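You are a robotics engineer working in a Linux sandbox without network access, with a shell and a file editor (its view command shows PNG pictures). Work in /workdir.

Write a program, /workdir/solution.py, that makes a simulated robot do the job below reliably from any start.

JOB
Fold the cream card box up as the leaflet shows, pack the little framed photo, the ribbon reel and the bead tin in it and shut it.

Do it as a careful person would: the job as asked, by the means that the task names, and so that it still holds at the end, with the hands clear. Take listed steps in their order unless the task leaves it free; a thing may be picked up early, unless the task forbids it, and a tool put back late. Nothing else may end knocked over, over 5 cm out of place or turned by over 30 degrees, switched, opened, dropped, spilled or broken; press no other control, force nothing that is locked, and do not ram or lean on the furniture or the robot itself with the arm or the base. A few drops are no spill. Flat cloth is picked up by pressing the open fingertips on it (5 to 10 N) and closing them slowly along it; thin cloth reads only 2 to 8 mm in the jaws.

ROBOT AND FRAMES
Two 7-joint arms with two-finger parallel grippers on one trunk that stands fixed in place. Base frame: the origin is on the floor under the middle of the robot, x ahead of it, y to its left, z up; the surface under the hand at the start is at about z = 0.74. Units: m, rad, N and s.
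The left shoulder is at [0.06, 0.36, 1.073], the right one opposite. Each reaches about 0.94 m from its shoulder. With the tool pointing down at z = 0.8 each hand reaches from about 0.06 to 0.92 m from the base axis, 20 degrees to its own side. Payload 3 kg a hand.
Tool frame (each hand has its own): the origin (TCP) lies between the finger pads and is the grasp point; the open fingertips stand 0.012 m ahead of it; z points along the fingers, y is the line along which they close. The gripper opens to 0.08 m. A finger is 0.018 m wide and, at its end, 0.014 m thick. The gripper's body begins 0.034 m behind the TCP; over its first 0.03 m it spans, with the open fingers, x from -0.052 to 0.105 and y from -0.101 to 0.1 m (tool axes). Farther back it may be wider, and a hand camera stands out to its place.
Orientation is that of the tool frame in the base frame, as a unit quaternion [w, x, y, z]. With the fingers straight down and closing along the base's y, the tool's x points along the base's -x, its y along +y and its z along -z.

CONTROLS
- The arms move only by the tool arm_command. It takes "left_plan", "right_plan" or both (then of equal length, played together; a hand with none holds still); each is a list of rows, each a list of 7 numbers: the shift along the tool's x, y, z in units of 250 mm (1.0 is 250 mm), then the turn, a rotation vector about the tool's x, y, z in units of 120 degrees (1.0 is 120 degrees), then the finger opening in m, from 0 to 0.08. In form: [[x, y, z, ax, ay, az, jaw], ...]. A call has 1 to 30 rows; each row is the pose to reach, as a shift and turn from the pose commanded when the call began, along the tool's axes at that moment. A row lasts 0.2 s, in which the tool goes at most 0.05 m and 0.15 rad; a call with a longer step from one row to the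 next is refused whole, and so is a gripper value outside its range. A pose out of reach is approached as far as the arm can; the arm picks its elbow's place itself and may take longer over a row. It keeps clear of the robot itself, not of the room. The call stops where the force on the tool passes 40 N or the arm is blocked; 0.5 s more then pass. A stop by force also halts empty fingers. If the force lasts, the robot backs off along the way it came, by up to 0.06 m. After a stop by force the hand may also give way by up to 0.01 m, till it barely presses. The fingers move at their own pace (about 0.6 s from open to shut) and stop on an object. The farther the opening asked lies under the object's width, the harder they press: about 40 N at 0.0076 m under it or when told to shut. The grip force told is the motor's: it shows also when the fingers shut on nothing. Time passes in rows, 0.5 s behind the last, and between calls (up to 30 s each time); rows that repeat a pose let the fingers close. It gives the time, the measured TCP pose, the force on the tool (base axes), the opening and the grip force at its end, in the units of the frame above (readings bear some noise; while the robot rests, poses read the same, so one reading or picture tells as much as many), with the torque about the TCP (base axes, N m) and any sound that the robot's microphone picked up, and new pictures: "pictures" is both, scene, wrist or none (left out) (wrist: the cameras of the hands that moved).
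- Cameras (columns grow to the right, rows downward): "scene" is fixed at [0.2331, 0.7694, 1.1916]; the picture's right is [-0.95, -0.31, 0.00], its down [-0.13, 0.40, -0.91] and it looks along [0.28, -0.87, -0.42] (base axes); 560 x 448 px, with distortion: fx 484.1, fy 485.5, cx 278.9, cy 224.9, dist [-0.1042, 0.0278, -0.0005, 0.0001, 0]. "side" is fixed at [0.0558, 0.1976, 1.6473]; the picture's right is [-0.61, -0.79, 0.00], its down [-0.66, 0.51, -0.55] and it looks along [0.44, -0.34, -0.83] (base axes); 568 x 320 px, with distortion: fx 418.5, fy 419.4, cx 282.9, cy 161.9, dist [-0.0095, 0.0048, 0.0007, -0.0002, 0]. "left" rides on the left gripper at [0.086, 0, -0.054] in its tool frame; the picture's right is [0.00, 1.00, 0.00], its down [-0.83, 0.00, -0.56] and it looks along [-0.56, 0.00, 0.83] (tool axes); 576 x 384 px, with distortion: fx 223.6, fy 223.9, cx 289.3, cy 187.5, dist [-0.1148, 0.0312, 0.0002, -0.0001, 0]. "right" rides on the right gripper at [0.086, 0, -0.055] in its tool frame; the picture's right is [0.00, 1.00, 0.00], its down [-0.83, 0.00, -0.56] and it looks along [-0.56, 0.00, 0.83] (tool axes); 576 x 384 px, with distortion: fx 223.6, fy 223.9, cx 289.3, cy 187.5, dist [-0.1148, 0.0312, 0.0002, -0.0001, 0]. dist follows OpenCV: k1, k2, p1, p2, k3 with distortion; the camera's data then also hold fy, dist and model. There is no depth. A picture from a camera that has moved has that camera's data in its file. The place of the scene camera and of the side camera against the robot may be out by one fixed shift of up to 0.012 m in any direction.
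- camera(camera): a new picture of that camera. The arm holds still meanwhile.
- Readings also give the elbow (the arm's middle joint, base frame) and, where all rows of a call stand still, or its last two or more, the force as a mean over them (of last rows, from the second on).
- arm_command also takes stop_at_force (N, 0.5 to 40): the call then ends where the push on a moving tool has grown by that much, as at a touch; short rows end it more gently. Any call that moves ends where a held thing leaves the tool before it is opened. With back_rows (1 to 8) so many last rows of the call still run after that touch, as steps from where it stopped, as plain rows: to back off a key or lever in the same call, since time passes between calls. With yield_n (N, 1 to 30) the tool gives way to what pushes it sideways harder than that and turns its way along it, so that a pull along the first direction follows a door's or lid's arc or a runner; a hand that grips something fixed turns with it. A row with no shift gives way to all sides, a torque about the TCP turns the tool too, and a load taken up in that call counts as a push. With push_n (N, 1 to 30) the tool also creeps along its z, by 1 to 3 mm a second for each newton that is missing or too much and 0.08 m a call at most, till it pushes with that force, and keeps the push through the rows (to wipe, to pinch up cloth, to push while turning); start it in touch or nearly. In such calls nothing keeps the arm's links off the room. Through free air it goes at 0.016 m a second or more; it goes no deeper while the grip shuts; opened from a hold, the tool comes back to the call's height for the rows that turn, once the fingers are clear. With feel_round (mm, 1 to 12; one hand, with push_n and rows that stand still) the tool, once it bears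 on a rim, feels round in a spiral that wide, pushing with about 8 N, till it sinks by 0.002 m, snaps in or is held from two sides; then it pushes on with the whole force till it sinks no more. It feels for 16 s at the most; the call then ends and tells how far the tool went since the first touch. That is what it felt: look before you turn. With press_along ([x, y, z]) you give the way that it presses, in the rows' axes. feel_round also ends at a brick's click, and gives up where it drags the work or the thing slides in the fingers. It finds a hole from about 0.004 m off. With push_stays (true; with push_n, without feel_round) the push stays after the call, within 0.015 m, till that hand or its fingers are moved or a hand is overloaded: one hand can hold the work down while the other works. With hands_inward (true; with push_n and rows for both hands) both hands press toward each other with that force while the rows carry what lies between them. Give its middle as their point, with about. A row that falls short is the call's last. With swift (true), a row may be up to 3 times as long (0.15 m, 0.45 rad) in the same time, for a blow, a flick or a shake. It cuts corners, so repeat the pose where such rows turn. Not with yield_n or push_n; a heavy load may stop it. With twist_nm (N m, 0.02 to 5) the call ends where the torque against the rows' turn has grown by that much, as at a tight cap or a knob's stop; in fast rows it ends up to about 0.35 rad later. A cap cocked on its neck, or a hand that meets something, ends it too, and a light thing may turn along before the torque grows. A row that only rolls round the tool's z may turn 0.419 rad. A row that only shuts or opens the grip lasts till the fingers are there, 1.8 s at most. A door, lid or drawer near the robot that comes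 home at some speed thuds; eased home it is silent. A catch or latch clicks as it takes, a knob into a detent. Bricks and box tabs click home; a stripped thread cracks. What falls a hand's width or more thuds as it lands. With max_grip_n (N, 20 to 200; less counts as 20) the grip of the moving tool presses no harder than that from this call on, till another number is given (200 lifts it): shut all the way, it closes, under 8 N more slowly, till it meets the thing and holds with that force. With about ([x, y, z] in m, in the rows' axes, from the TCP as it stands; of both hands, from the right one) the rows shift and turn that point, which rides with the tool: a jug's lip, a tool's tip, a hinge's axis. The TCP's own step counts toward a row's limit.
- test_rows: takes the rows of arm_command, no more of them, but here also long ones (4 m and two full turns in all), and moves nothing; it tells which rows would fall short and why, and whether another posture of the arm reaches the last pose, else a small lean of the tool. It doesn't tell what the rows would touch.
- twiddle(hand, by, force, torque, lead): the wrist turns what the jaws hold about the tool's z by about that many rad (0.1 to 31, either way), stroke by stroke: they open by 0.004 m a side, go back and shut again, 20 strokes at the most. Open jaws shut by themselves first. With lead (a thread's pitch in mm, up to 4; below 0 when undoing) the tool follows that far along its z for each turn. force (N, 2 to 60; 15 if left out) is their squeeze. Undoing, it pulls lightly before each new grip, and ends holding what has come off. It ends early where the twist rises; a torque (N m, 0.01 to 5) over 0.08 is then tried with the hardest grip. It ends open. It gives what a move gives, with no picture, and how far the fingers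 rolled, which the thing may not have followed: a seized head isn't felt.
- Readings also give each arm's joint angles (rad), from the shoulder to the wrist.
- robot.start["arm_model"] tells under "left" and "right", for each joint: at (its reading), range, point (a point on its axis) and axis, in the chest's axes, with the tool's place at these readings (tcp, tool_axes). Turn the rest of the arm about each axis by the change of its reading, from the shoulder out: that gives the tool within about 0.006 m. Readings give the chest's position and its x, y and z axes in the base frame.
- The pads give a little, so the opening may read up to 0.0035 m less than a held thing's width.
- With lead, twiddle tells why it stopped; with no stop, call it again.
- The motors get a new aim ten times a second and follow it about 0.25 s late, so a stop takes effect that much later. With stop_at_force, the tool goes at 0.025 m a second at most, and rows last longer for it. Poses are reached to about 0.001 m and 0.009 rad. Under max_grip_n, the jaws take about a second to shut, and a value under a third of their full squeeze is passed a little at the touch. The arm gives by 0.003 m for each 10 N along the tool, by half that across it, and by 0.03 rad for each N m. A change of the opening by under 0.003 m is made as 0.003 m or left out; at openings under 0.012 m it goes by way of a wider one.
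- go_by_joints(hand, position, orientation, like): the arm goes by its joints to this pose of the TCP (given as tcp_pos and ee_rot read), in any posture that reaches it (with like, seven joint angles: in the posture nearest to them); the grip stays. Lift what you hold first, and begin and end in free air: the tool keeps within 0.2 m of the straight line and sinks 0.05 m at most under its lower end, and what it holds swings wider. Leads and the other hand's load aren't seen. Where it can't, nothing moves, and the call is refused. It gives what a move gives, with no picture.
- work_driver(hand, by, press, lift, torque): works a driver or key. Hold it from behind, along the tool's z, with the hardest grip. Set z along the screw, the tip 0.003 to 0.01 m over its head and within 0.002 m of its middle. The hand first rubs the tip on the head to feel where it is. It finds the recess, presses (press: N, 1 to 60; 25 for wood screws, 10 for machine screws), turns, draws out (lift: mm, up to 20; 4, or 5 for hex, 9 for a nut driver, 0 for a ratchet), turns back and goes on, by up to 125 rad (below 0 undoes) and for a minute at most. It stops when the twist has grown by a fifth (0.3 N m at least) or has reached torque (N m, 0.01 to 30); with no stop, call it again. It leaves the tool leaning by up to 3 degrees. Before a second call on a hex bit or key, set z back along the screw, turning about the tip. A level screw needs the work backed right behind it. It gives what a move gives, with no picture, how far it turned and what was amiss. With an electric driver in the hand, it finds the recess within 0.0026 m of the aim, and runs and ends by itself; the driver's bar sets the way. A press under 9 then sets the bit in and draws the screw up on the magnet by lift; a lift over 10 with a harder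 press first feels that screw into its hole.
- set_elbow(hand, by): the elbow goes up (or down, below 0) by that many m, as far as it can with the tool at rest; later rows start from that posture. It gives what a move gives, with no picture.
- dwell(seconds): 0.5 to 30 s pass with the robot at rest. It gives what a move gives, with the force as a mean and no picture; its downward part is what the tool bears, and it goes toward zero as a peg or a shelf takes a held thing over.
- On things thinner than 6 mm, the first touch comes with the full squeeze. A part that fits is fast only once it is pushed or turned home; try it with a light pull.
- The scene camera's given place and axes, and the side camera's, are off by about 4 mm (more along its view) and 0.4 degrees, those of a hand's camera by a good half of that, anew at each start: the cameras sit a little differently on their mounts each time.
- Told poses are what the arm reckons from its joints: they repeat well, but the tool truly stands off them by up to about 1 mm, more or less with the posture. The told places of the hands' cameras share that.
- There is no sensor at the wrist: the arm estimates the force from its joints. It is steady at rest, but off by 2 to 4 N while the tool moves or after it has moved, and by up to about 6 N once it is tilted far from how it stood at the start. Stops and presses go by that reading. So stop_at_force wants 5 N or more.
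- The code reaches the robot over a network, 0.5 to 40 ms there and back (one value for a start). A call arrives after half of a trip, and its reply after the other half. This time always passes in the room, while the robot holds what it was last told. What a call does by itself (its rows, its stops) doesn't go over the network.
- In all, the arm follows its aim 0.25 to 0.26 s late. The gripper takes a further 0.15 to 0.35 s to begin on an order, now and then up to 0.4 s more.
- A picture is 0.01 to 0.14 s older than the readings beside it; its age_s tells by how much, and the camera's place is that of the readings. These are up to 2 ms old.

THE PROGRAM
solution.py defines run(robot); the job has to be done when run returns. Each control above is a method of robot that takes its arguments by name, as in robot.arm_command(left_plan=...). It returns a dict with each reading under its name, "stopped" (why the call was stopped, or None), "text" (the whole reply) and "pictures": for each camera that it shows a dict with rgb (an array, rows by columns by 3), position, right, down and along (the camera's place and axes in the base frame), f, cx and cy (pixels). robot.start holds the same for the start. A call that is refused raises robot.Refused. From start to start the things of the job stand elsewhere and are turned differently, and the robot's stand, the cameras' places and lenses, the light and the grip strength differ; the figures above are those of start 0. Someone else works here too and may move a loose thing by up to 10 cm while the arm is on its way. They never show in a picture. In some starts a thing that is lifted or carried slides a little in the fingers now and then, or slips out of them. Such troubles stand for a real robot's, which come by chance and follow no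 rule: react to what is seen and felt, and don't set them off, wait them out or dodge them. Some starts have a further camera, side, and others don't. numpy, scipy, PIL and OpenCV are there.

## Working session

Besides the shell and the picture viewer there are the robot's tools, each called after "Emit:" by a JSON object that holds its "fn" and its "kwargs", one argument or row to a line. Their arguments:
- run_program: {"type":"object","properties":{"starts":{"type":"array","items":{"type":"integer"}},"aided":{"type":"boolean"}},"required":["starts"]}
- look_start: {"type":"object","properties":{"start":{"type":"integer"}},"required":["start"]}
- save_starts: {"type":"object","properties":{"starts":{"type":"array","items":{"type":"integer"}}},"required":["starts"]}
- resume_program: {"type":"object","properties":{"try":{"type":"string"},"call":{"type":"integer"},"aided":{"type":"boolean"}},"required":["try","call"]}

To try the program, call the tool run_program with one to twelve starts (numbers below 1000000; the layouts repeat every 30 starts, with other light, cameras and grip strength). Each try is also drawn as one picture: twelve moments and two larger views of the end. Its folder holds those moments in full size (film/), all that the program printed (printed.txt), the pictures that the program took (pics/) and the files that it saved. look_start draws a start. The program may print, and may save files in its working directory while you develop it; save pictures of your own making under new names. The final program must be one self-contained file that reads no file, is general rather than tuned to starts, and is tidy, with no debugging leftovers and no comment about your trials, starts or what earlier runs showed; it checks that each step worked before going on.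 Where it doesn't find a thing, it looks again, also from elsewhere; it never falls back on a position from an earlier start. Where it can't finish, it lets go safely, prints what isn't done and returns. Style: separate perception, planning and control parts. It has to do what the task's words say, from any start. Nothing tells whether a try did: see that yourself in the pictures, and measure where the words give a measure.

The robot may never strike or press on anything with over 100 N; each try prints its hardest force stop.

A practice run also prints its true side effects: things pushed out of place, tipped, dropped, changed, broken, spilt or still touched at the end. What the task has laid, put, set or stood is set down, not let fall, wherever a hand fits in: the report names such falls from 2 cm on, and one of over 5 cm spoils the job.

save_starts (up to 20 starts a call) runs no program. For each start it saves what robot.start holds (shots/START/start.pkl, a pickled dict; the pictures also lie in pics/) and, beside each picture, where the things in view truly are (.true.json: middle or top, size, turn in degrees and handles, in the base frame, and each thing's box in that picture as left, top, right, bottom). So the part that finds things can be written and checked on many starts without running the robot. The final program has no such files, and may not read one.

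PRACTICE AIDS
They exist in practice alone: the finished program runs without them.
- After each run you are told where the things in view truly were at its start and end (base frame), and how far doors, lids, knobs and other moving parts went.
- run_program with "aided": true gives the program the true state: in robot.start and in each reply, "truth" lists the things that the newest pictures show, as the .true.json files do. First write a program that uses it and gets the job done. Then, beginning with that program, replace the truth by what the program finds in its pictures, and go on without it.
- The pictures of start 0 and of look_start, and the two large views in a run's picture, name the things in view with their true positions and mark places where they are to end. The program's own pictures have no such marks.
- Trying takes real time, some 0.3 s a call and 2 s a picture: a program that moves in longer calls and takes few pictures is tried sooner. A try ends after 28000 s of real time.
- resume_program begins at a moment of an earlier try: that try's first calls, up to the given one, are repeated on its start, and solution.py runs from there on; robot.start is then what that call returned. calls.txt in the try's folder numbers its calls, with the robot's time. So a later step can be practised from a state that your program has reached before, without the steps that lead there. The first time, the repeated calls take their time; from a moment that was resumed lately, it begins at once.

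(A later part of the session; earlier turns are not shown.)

View /workdir/out/m1.png

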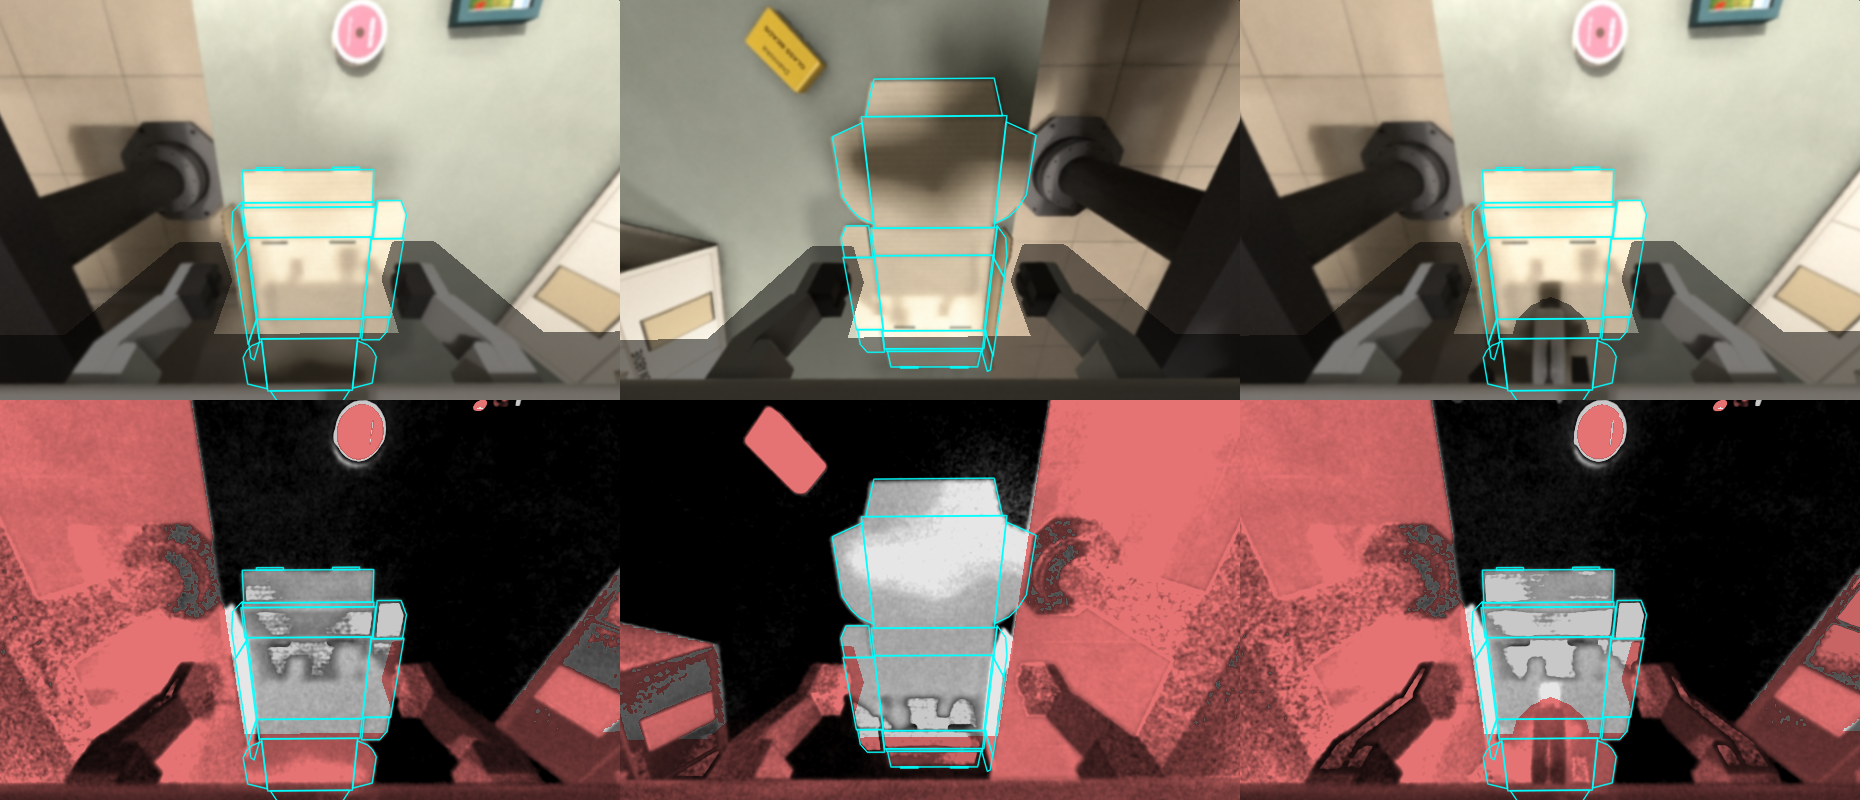

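```bash
cd /workdir; wc -l dev/p/*.py; cat dev/p/a_model.py dev/p/b_see.py
```

```text
  166 dev/p/a_model.py
  334 dev/p/b_see.py
  299 dev/p/c_plan.py
  249 dev/p/d_ctrl.py
  455 dev/p/e_job.py
 1503 total
"""Fold the cream card box as its leaflet shows, pack the photo, the reel and the tin, and shut it.

Lengths are in mm, angles in degrees and forces in N. The box frame lies on the table under the
middle of the box's floor, with y toward the lid. A hinge reads 0 when flat and 90 when folded.
"""
import itertools
from collections import namedtuple
from functools import partial

import cv2
import numpy as np
from scipy.ndimage import gaussian_filter1d, map_coordinates
from scipy.optimize import least_squares
from scipy.spatial.transform import Rotation

HANDS = ('left', 'right')
TABLE_Z = 740.0
X, Y, Z = np.eye(3)


class Trouble(Exception):
    """A step did not go as it should."""


def vec(*values):
    return np.array(values, float)


def heading(angle):
    return vec(np.cos(np.radians(angle)), np.sin(np.radians(angle)))


def rot(axis, angle):
    return Rotation.from_rotvec(np.radians(angle) * axis / np.linalg.norm(axis)).as_matrix()


def wrap(angle, period=360):
    return (angle + period / 2) % period - period / 2


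def on_table(points, pose, z=0.0):
    """Base-frame places of (x, y[, z]) points given in a frame that lies on the table at pose."""
    points = np.asarray(points, float)
    if points.shape[-1] == 2:
        points = np.concatenate([points, np.zeros_like(points[..., :1])], -1)
    return points @ rot(Z, pose[2]).T + vec(pose[0], pose[1], TABLE_Z + z)


def rectangle(x0, x1, y0, y1):
    return np.array([(x0, y0), (x1, y0), (x1, y1), (x0, y1)], float)


# ======================================================================================
# The box and the things to pack
# ======================================================================================

CARD = 3.0
SIDE_X, SIDE_LENGTH = 86.5, 45.5
EAR_Y = 73.2
END_Y, WALL_HEIGHT, ROLL_WIDTH = 76.5, 45.2, 6.7
LID_LENGTH = 142.9
FLAP_Y, FLAP_LENGTH = 264.6, 37.4
WING_X, WING_LENGTH = 82.0, 36.5

Panel = namedtuple('Panel', 'parent hinge outward outline')


def blank_panels():
    """The panels of the flat blank, each after the panel it hangs on; names with 1 or -1 tell the side."""
    def tapered(y0, half0, y1, half1):
        return np.array([(half0, y0), (half1, y1), (-half1, y1), (-half0, y0)])

    panels = {
        'floor': Panel(None, 0 * X, Y, tapered(-END_Y, SIDE_X, END_Y, SIDE_X)),
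        'front wall': Panel('floor', -END_Y * Y, -Y, tapered(-END_Y, 88, -121.7, 88)),
        'wall top': Panel('front wall', -121.7 * Y, -Y, tapered(-121.7, 85, -128.4, 85)),
        'inner wall': Panel('wall top', -128.4 * Y, -Y, tapered(-128.4, 83.5, -171.5, 80.5)),
        'back wall': Panel('floor', END_Y * Y, Y, tapered(END_Y, 86, 121.7, 86)),
        'lid': Panel('back wall', 121.7 * Y, Y, tapered(121.7, WING_X, FLAP_Y, WING_X)),
        'flap': Panel('lid', FLAP_Y * Y, Y, tapered(FLAP_Y, 77, FLAP_Y + FLAP_LENGTH, 64))}
    for s in (1, -1):
        m = vec(s, 1)
        panels['side', s] = Panel('floor', s * SIDE_X * X, s * X, m * rectangle(SIDE_X, 132, -74, 74))
        panels['front ear', s] = Panel(('side', s), -EAR_Y * Y, -Y, m * [
            (89, -EAR_Y), (130, -EAR_Y), (130, -110), (120, -130.5), (89, -130.5)])
        panels['back ear', s] = Panel(('side', s), EAR_Y * Y, Y, m * [
            (89, EAR_Y), (130, EAR_Y), (130, 106), (120, 125.5), (89, 125.5)])
        panels['tab', s] = Panel('inner wall', -171.5 * Y, -Y, m * rectangle(30, 63, -174.5, -171.5))
        panels['wing', s] = Panel('lid', s * WING_X * X, s * X, m * [
            (WING_X, 128), (100, 138), (110, 150), (118.5, 169), (118.5, 243), (WING_X, 258)])
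    return panels


PANELS = blank_panels()


def rim_points(outline, spacing=7.0):
    """Points along an outline, each as (underside, top side, top side a little farther along)."""
    points = []
    for a, b in zip(outline, np.roll(outline, -1, 0)):
        length = np.linalg.norm(b - a)
        count = int(length // spacing)
        for t in (np.arange(count) + 0.5) / max(count, 1):
            p = a + (b - a) * t
            points.append([(*p, 0), (*p, CARD), (*(p + (b - a) / length), CARD)])
    return np.array(points)


RIMS = {name: rim_points(panel.outline) for name, panel in PANELS.items()}
SLABS = {name: np.array([(*p, z) for p in panel.outline for z in (0, CARD)]) for name, panel in PANELS.items()}


class Box:
    """Where the box lies (x, y, yaw) and how far its hinges are folded.

    While it is tipped, the back wall lies on the table and the tray stands up from it."""

    def __init__(self, pose, angles=None, tipped=False):
        self.pose = vec(*pose)
        self.angles = dict(angles or dict.fromkeys(PANELS, 0.0))
        self.tipped = tipped

    def but(self, pose=None, angles=()):
        return Box(self.pose if pose is None else pose, {**self.angles, **dict(angles)}, self.tipped)

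    @property
    def axes(self):
        return rot(Z, self.pose[2])

    def at(self, x, y, z):
        return on_table((x, y, z), self.pose)

    def local(self, point):
        return (point - self.at(0, 0, 0)) @ self.axes

    def placed(self, points):
        """Base-frame places of points given panel by panel in the flat blank."""
        def hinged(frame, panel, angle):
            turn = rot(np.cross(panel.outward, Z), angle)
            pivot = panel.hinge + Z * CARD / 2
            return frame[0] @ turn, frame[1] + frame[0] @ (pivot - turn @ pivot)

        frames = {None: (self.axes, self.at(0, 0, 0))}
        if self.tipped:
            frames[None] = hinged(frames[None], PANELS['back wall'], -self.angles['back wall'])
        for name, panel in PANELS.items():
            frames[name] = hinged(frames[panel.parent], panel, self.angles[name])
        return [points[name] @ frames[name][0].T + frames[name][1] for name in PANELS]


# width: across the jaws; seat: place in the box; colour: test on log(R/G) and log(B/G) against the table
Thing = namedtuple('Thing', 'name width length height seat colour')
PHOTO = Thing('little framed photo', 54, 74, 17, (-30, -15), lambda red, blue: (red < -0.11) & (blue > 0.02))
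REEL = Thing('ribbon reel', 50, 50, 18, (24, 35), lambda red, blue: (red > 0.3) & (blue > 0.08))
TIN = Thing('bead tin', 42, 62, 18, (37, -25), lambda red, blue: (red > 0.0) & (blue < -0.48))
THINGS = (PHOTO, REEL, TIN)
REEL_LABEL = 41.0


def footprint(thing, margin=0.0):
    """Outline of a thing in its own frame, whose x runs across the jaws."""
    if thing is REEL:
        return np.array([heading(a) for a in range(0, 360, 15)]) * (thing.width / 2 + margin)
    return rectangle(-1, 1, -1, 1) * (vec(thing.width, thing.length) / 2 + margin)


# ======================================================================================
# Perception
# ======================================================================================

CARD_RED = 0.11          # how much higher log(R/G) is on the card than on the table
CANVAS = (660, 440)


def fill_hull(image, points, value=1):
    hull = cv2.convexHull(np.round(np.clip(points, -4000, 4000) * 16).astype(np.int32))
    cv2.fillConvexPoly(image, hull, value, cv2.LINE_8, 4)


def grown(mask, cells):
    return cv2.dilate(mask.astype(np.uint8), cv2.getStructuringElement(cv2.MORPH_ELLIPSE, (2 * cells + 1,) * 2)) > 0


def lookup(image, points, outside=0):
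    """Values of an image at (column, row) points."""
    u, v = np.round(points[..., 0]).astype(int), np.round(points[..., 1]).astype(int)
    inside = (u >= 0) & (v >= 0) & (u < image.shape[1]) & (v < image.shape[0])
    return np.where(inside, image[v * inside, u * inside], outside)


class Camera:
    """What has been learnt about a hand camera: the table's colour in it, and the error of its mount."""

    def __init__(self):
        self.table_colour = None
        self.error = np.zeros(7)          # turn and shift in its own axes; swelling of outlines in pixels

    def learn_colour(self, red, blue):
        """The table is the greenest large surface in sight."""
        counts, edges = np.histogram(red, 120, (-0.3, 0.3))
        counts = gaussian_filter1d(counts.astype(float), 1.5)
        first = np.argmax(counts > 0.25 * counts.max())
        level = edges[first + np.argmax(counts[first:first + 8])]
        near = abs(red - level) < 0.025
        self.table_colour = np.median(red[near]), np.median(blue[near])


class View:
    """One undistorted picture. card is 0 on the table and 1 on card; seen leaves out the robot itself."""

    def __init__(self, picture, camera, solids=(), balls=()):
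        self.camera, self.focus = camera, picture['f']
        self.position = np.array(picture['position']) * 1000
        self.axes = np.array([picture['right'], picture['down'], picture['along']]).T
        self.centre = vec(*CANVAS) / 2
        lens = np.array([[picture['f'], 0, picture['cx']], [0, picture.get('fy', self.focus), picture['cy']], [0, 0, 1]])
        ideal = np.array([[self.focus, 0, self.centre[0]], [0, self.focus, self.centre[1]], [0, 0, 1]])
        maps = cv2.initUndistortRectifyMap(lens, np.array(picture.get('dist', [0.0] * 5)), None, ideal, CANVAS, cv2.CV_32FC1)
        raw = cv2.GaussianBlur(np.asarray(picture['rgb'], np.float32), (0, 0), 0.9)
        self.rgb = cv2.remap(raw, *maps, cv2.INTER_LINEAR)
        seen = (cv2.remap(np.ones(raw.shape[:2], np.float32), *maps, cv2.INTER_LINEAR) > 0.99).astype(np.uint8)
        for solid in solids:
            if self.in_camera(solid)[:, 2].min() > 5:
                fill_hull(seen, self.project(solid), 0)
        for middle, radius in balls:
            depth = self.in_camera(middle)[2]
            if depth > radius:
                ring = [middle + rot(self.axes @ a, t) @ self.axes @ b * radius
                        for a, b in ((X, Y), (Y, Z), (Z, X)) for t in range(0, 360, 30)]
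                fill_hull(seen, self.project(np.array(ring)), 0)
        self.seen = ~grown(seen == 0, 2)
        logs = np.log(self.rgb + 4)
        red, blue = logs[..., 0] - logs[..., 1], logs[..., 2] - logs[..., 1]
        if camera.table_colour is None:
            usable = self.seen & (self.rgb.max(-1) < 248) & (self.rgb[..., 1] > 70)
            camera.learn_colour(red[usable], blue[usable])
        self.red, self.blue = red - camera.table_colour[0], blue - camera.table_colour[1]
        clipped = np.clip((self.rgb[..., 0] - 246) / 7, 0, 1)
        self.card = np.maximum(np.clip(self.red / CARD_RED, 0, 1.15), clipped)
        self.bare = self.seen & (self.card < 0.45) & (self.red > -0.07) & (abs(self.blue) < 0.2)
        coloured = np.any([thing.colour(self.red, self.blue) for thing in THINGS], 0)
        self.clear = self.seen & ~grown(coloured, 3)

    def in_camera(self, points):
        turn = Rotation.from_rotvec(np.radians(self.camera.error[:3])).as_matrix()
        return ((points - self.position) @ self.axes - self.camera.error[3:6]) @ turn

    def pixels(self, local):
        return local[..., :2] * (self.focus / np.maximum(local[..., 2:], 5.0)) + self.centre

    def project(self, points):
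        return self.pixels(self.in_camera(points))

    def on_plane(self, pixels, z):
        """Where the rays through these pixels meet a level plane z above the table."""
        turn = Rotation.from_rotvec(np.radians(self.camera.error[:3])).as_matrix()
        rays = np.concatenate([(pixels - self.centre) / self.focus, np.ones_like(pixels[..., :1])], -1) @ turn.T @ self.axes.T
        origin = self.position + self.axes @ self.camera.error[3:6]
        return origin + rays * ((TABLE_Z + z - origin[2]) / np.minimum(rays[..., 2:], -1e-3))

    def keep_to(self, table):
        """Distrusts card colour that shows against anything but the table's top."""
        grid = np.stack(np.meshgrid(np.arange(CANVAS[0]), np.arange(CANVAS[1])), -1).astype(float)
        self.clear &= self.bare | table.value(table.top, self.on_plane(grid, 0))

    def silhouette(self, box, scale=1):
        mask = np.zeros((CANVAS[1] * scale, CANVAS[0] * scale), np.uint8)
        for slab in box.placed(SLABS):
            fill_hull(mask, self.project(slab) * scale)
        return mask > 0

    def votes(self):
        """+1 where card is seen, -1 where the table is seen, 0 where the picture does not tell."""
        return np.where(self.clear, np.clip(2 * self.card - 1, -1, 1), 0).astype(np.float32)


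Matches = namedtuple('Matches', 'index normal target expected')


def match_outline(view, box, reach):
    """Pairs points of the box's predicted outline with the step from card to table found across them."""
    rim = view.project(np.concatenate(box.placed(RIMS)))
    along = rim[:, 2] - rim[:, 1]
    normal = along[:, ::-1] * (1, -1) / (np.linalg.norm(along, axis=1, keepdims=True) + 1e-9)
    normal, index = np.r_[normal, -normal], np.tile(np.arange(len(rim)), 2)
    face = (np.sum((rim[index, 1] - rim[index, 0]) * normal, 1) > 0).astype(int)
    start = rim[index, face]
    covered = view.silhouette(box, 3)
    outer = ~np.any([lookup(covered, (start + normal * d) * 3, True) for d in (0.7, 2, 4)], 0)
    outer &= lookup(covered, (start - normal * 2) * 3, False) & lookup(view.clear, start + normal * 4, False)
    outer &= lookup(view.seen, start - normal * 3, False)
    index, face, normal, start = index[outer], face[outer], normal[outer], start[outer]
    steps = np.arange(-reach - 4, reach + 4.1, 0.5)
    line = start[:, None] + normal[:, None] * steps[:, None]
    card = map_coordinates(view.card, [line[..., 1], line[..., 0]], order=1)
    fall = -gaussian_filter1d(card, 2.4, axis=1, order=1, mode='nearest') * 2
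    bare_beyond = np.roll(gaussian_filter1d(card, 2, axis=1), -7, 1) < 0.5
    usable = bare_beyond & (abs(steps) <= reach) & (fall >= np.roll(fall, 1, 1)) & (fall >= np.roll(fall, -1, 1))
    usable &= np.roll(lookup(view.clear, line, False), -6, 1) & np.roll(lookup(view.seen, line, False), 4, 1)
    best = np.argmax(fall * usable * (1 - 0.3 * abs(steps) / reach), 1).clip(1, len(steps) - 2)
    rows = np.arange(len(best))
    before, peak, after = fall[rows, best - 1], fall[rows, best], fall[rows, best + 1]
    found = usable[rows, best] & (peak > 0.08)
    offset = steps[best] + 0.25 * (after - before) / np.maximum(2 * peak - before - after, 1e-6)
    target = start + normal * offset[:, None]
    return Matches((index[found], face[found]), normal[found], target[found], len(index))


def outline_errors(view, box, matches):
    points = view.project(np.concatenate(box.placed(RIMS))[matches.index])
    return np.sum((matches.target - points) * matches.normal, 1) - view.camera.error[6]


Fit = namedtuple('Fit', 'box support share')
MOUNT_SCATTER = vec(0.3, 0.3, 0.3, 2.5, 2.5, 2.5, 0.4)


def fit_box(views, box, hinges=(), cameras=(), reaches=(12, 6, 3, 3)):
    """Fits the box's pose, the given hinges and the given cameras' mounts to the outline in the views.

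    Gives the box, the number of outline points that agree, and their share of those in sight."""
    prior = np.concatenate([box.pose, [box.angles[h] for h in hinges]] + [np.zeros(7)] * len(cameras))
    scatter = np.concatenate([(15, 15, 8), [6] * len(hinges)] + [MOUNT_SCATTER] * len(cameras))
    values = np.concatenate([prior[:3 + len(hinges)]] + [camera.error for camera in cameras])

    def apply(v):
        for k, camera in enumerate(cameras):
            camera.error = v[3 + len(hinges) + 7 * k:][:7].copy()
        return box.but(v[:3], zip(hinges, v[3:]))

    def errors(v):
        trial = apply(v)
        return np.concatenate([outline_errors(view, trial, m) for view, m in zip(views, matches)])

    matches = [match_outline(view, box, 3) for view in views if not reaches]
    for reach in reaches:
        matches = [match_outline(view, apply(values), reach) for view in views]
        weights = np.ones(sum(len(m.target) for m in matches))
        for _ in range(2):
            values = least_squares(lambda v: np.r_[errors(v) * weights, (v - prior) / scatter], values,
                                   x_scale=scatter, max_nfev=3).x
            weights = 1 / (1 + (errors(values) / (reach / 3.5)) ** 2)
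    support = int(np.sum(abs(errors(values)) < 1.3))
    return Fit(apply(values), support, support / max(1, sum(m.expected for m in matches)))


def search_box(views, box, xs, ys, yaws, count):
    """The poses of a coarse grid at which the box covers most card and has most table around it."""
    upright = box.but((0, 0, 0))
    inner = np.concatenate(upright.placed({
        name: rim[::4, 1] + (SLABS[name].mean(0) - rim[::4, 1]) * 0.15 for name, rim in RIMS.items()}))
    shadow = np.zeros((200, 200), np.uint8)
    for slab in upright.placed(SLABS):
        fill_hull(shadow, slab[:, :2] / 4 + 100)
    around = (np.argwhere(grown(shadow, 4) & ~grown(shadow, 3))[::4, ::-1] - 100) * 4.0
    points = np.r_[inner, on_table(around, (0, 0, 0))]
    weights = np.r_[np.full(len(inner), 1 / len(inner)), np.full(len(around), -0.7 / len(around))]
    shifts = np.array([(x, y, 0) for x in xs for y in ys], float)
    scores = np.zeros((len(yaws), len(shifts)))
    for view in views:
        votes = cv2.GaussianBlur(view.votes(), (0, 0), 2.5)
        moved = view.in_camera(shifts) - view.in_camera(0 * X)
        for k, yaw in enumerate(yaws):
            local = view.in_camera(points @ rot(Z, yaw).T)
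            scores[k] += lookup(votes, view.pixels(local + moved[:, None])) @ weights
    guesses = []
    for _ in range(count):
        k, j = np.unravel_index(scores.argmax(), scores.shape)
        guesses.append(box.but((*shifts[j, :2], yaws[k])))
        scores[np.ix_(abs(wrap(yaws - yaws[k])) < 25, np.linalg.norm(shifts - shifts[j], axis=1) < 60)] = -np.inf
    return guesses


def scan_hinge(views, box, hinge, angles):
    """Of these angles of one hinge, the one that explains the views best; in doubt, the one expected."""
    scores = np.zeros(len(angles))
    for view in views:
        votes = view.votes()
        scores += [votes[view.silhouette(box.but(angles={hinge: a}))].sum() for a in angles]
    doubt = 0.05 * np.ptp(scores) + 10
    return float(angles[np.argmax(scores - doubt * abs(angles - box.angles[hinge]) / 45)])


def find_thing(views, thing, base=0.0):
    """The pose of a thing lying base above the table, from the outline of its colour; None if not in sight."""
    top = footprint(thing) * (REEL_LABEL / REEL.width if thing is REEL else 1)
    top = np.c_[top, np.full(len(top), thing.height)]
    shapes = [top] if thing is REEL else [np.r_[top, top * (1, 1, 0)], np.r_[top, top * (1, 1, 0.8)]]
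    directions = np.array([heading(a) for a in range(0, 360, 10)]).T
    best, least = None, 2.5
    for view in views:
        mask = (thing.colour(view.red, view.blue) & view.seen).astype(np.uint8)
        mask = cv2.morphologyEx(mask, cv2.MORPH_CLOSE, np.ones((3, 3), np.uint8))
        for contour in cv2.findContours(mask, cv2.RETR_EXTERNAL, cv2.CHAIN_APPROX_NONE)[0]:
            pixels = contour[:, 0].astype(float)
            middle = view.on_plane(pixels.mean(0), base + thing.height)
            per_pixel = view.in_camera(middle)[2] / view.focus
            if per_pixel > 3 or not 0.3 < cv2.contourArea(cv2.convexHull(contour)) * per_pixel ** 2 / (thing.width * thing.length) < 2.5:
                continue
            extent = (pixels @ directions).max(0)
            for shape, yaw in itertools.product(shapes, (0,) if thing is REEL else (0, 60, 120)):
                fit = least_squares(lambda v: (view.project(on_table(shape, v, base)) @ directions).max(0) + v[3] - extent,
                                    (*middle[:2], yaw, 0), loss='soft_l1', max_nfev=20)
                misfit = (0.2 + np.sqrt(np.mean(fit.fun ** 2)) + 0.5 * max(0, abs(fit.x[3] + 0.5) - 1)) * per_pixel
                if misfit < least:
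                    best, least = fit.x[:3], misfit
    return best


class Table:
    """A map of the table from above: its top, its near edge, and what else stands on it."""
    CELL, CORNER, SHAPE = 4.0, vec(100, -800), (400, 260)

    def __init__(self, views, box, places):
        cells = np.stack(np.meshgrid(np.arange(self.SHAPE[1]), np.arange(self.SHAPE[0])), -1)
        self.points = cells * self.CELL + self.CORNER
        pixels = [view.project(on_table(self.points, (0, 0, 0))) for view in views]
        seen = np.any([lookup(view.seen, p, False) for view, p in zip(views, pixels)], 0)
        bare = np.any([lookup(view.bare, p, False) for view, p in zip(views, pixels)], 0)
        bare = cv2.morphologyEx(bare.astype(np.uint8), cv2.MORPH_OPEN, np.ones((3, 3), np.uint8)) > 0
        loose = self.draw(box.placed(SLABS), 10)
        loose |= self.draw([on_table(footprint(thing), pose) for thing, pose in places.items()], 22)
        _, labels, stats, _ = cv2.connectedComponentsWithStats((bare | loose).astype(np.uint8))
        top = labels == 1 + stats[1:, cv2.CC_STAT_AREA].argmax()
        rows = np.nonzero((top & bare).any(1) & (abs(self.points[:, 0, 1]) < 350))[0]
        self.edge = float(np.percentile(self.points[rows, (top & bare)[rows].argmax(1), 0], 25))
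        over = self.points[..., 0] >= self.edge
        self.top = over & (cv2.morphologyEx(top.astype(np.uint8), cv2.MORPH_CLOSE, np.ones((3, 3), np.uint8)) > 0)
        self.taken = cv2.morphologyEx((over & seen & ~self.top).astype(np.uint8), cv2.MORPH_OPEN, np.ones((3, 3), np.uint8)) > 0
        _, labels, stats, _ = cv2.connectedComponentsWithStats(self.taken.astype(np.uint8))
        self.tall = (labels > 0) & (stats[:, cv2.CC_STAT_AREA] * self.CELL ** 2 > 45000)[labels]
        self.room = self.distance(self.tall)

    def draw(self, outlines, margin=0):
        mask = np.zeros(self.SHAPE, np.uint8)
        for outline in outlines:
            fill_hull(mask, (outline[:, :2] - self.CORNER) / self.CELL)
        return grown(mask, int(round(margin / self.CELL)))

    def distance(self, mask):
        return cv2.distanceTransform((~mask).astype(np.uint8), cv2.DIST_L2, 5) * self.CELL

    def value(self, layer, points):
        return lookup(layer, (points[..., :2] - self.CORNER) / self.CELL, layer.dtype.type(0))


class Scene:
    """What is known of the table, the box and the things to pack."""

    def __init__(self):
        self.table = self.box = None
        self.places = {}
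        self.packed = set()

    @staticmethod
    def find_blank(views):
        guesses = search_box(views, Box((0, 0, 0)), np.arange(330, 830, 16), np.arange(-320, 321, 16),
                             np.arange(0, 360, 6), 6)
        fit = max((fit_box(views, guess, reaches=(14, 7, 5)) for guess in guesses), key=lambda f: f.support)
        return fit.box if fit.support > 70 and fit.share > 0.3 else None

    def survey(self, views, box):
        """Calibrates the cameras on the flat blank and maps the table; False if the views disagree."""
        cameras = list({id(view.camera): view.camera for view in views}.values())
        fit = fit_box(views, box, cameras=cameras, reaches=(10, 6, 4, 3))
        if min(fit_box([view], fit.box, reaches=()).share for view in views) < 0.55:
            for camera in cameras:
                camera.error[:] = 0
            return False
        self.box = fit.box
        self.follow_things(views)
        self.table = Table(views, self.box, self.places)
        return True

    def follow_box(self, views, doubtful=(), rivals=()):
        """Finds the box again and measures its folds, the doubtful ones afresh; False if it is not found."""
        for view in views:
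            view.keep_to(self.table)
        fits = [fit_box(views, box) for box in (self.box, *rivals)]
        if max(fit.share for fit in fits) < 0.85:
            x, y, yaw = self.box.pose
            span = np.arange(-144, 145, 12)
            for box in (self.box, *rivals):
                fits += [fit_box(views, g) for g in search_box(views, box, x + span, y + span, yaw + span / 3, 1)]
        box = max(fits, key=lambda f: f.support).box
        for hinge in doubtful:
            box = box.but(angles={hinge: scan_hinge(views, box, hinge, np.arange(0, 131, 4))})
        folded = [hinge for hinge, angle in box.angles.items() if angle or hinge in doubtful]
        fit = fit_box(views, box, folded if len(views) > 1 else (), reaches=(6, 4, 3))
        if fit.support < 35 or fit.share < 0.45:
            return False
        self.box = fit.box
        return True

    def follow_things(self, views, things=THINGS):
        """Notes the place of each of these things that is in sight, and gives those."""
        found = {thing: find_thing(views, thing, CARD * (thing in self.packed)) for thing in things}
        found = {thing: pose for thing, pose in found.items() if pose is not None}
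        self.places.update(found)
        return found
```

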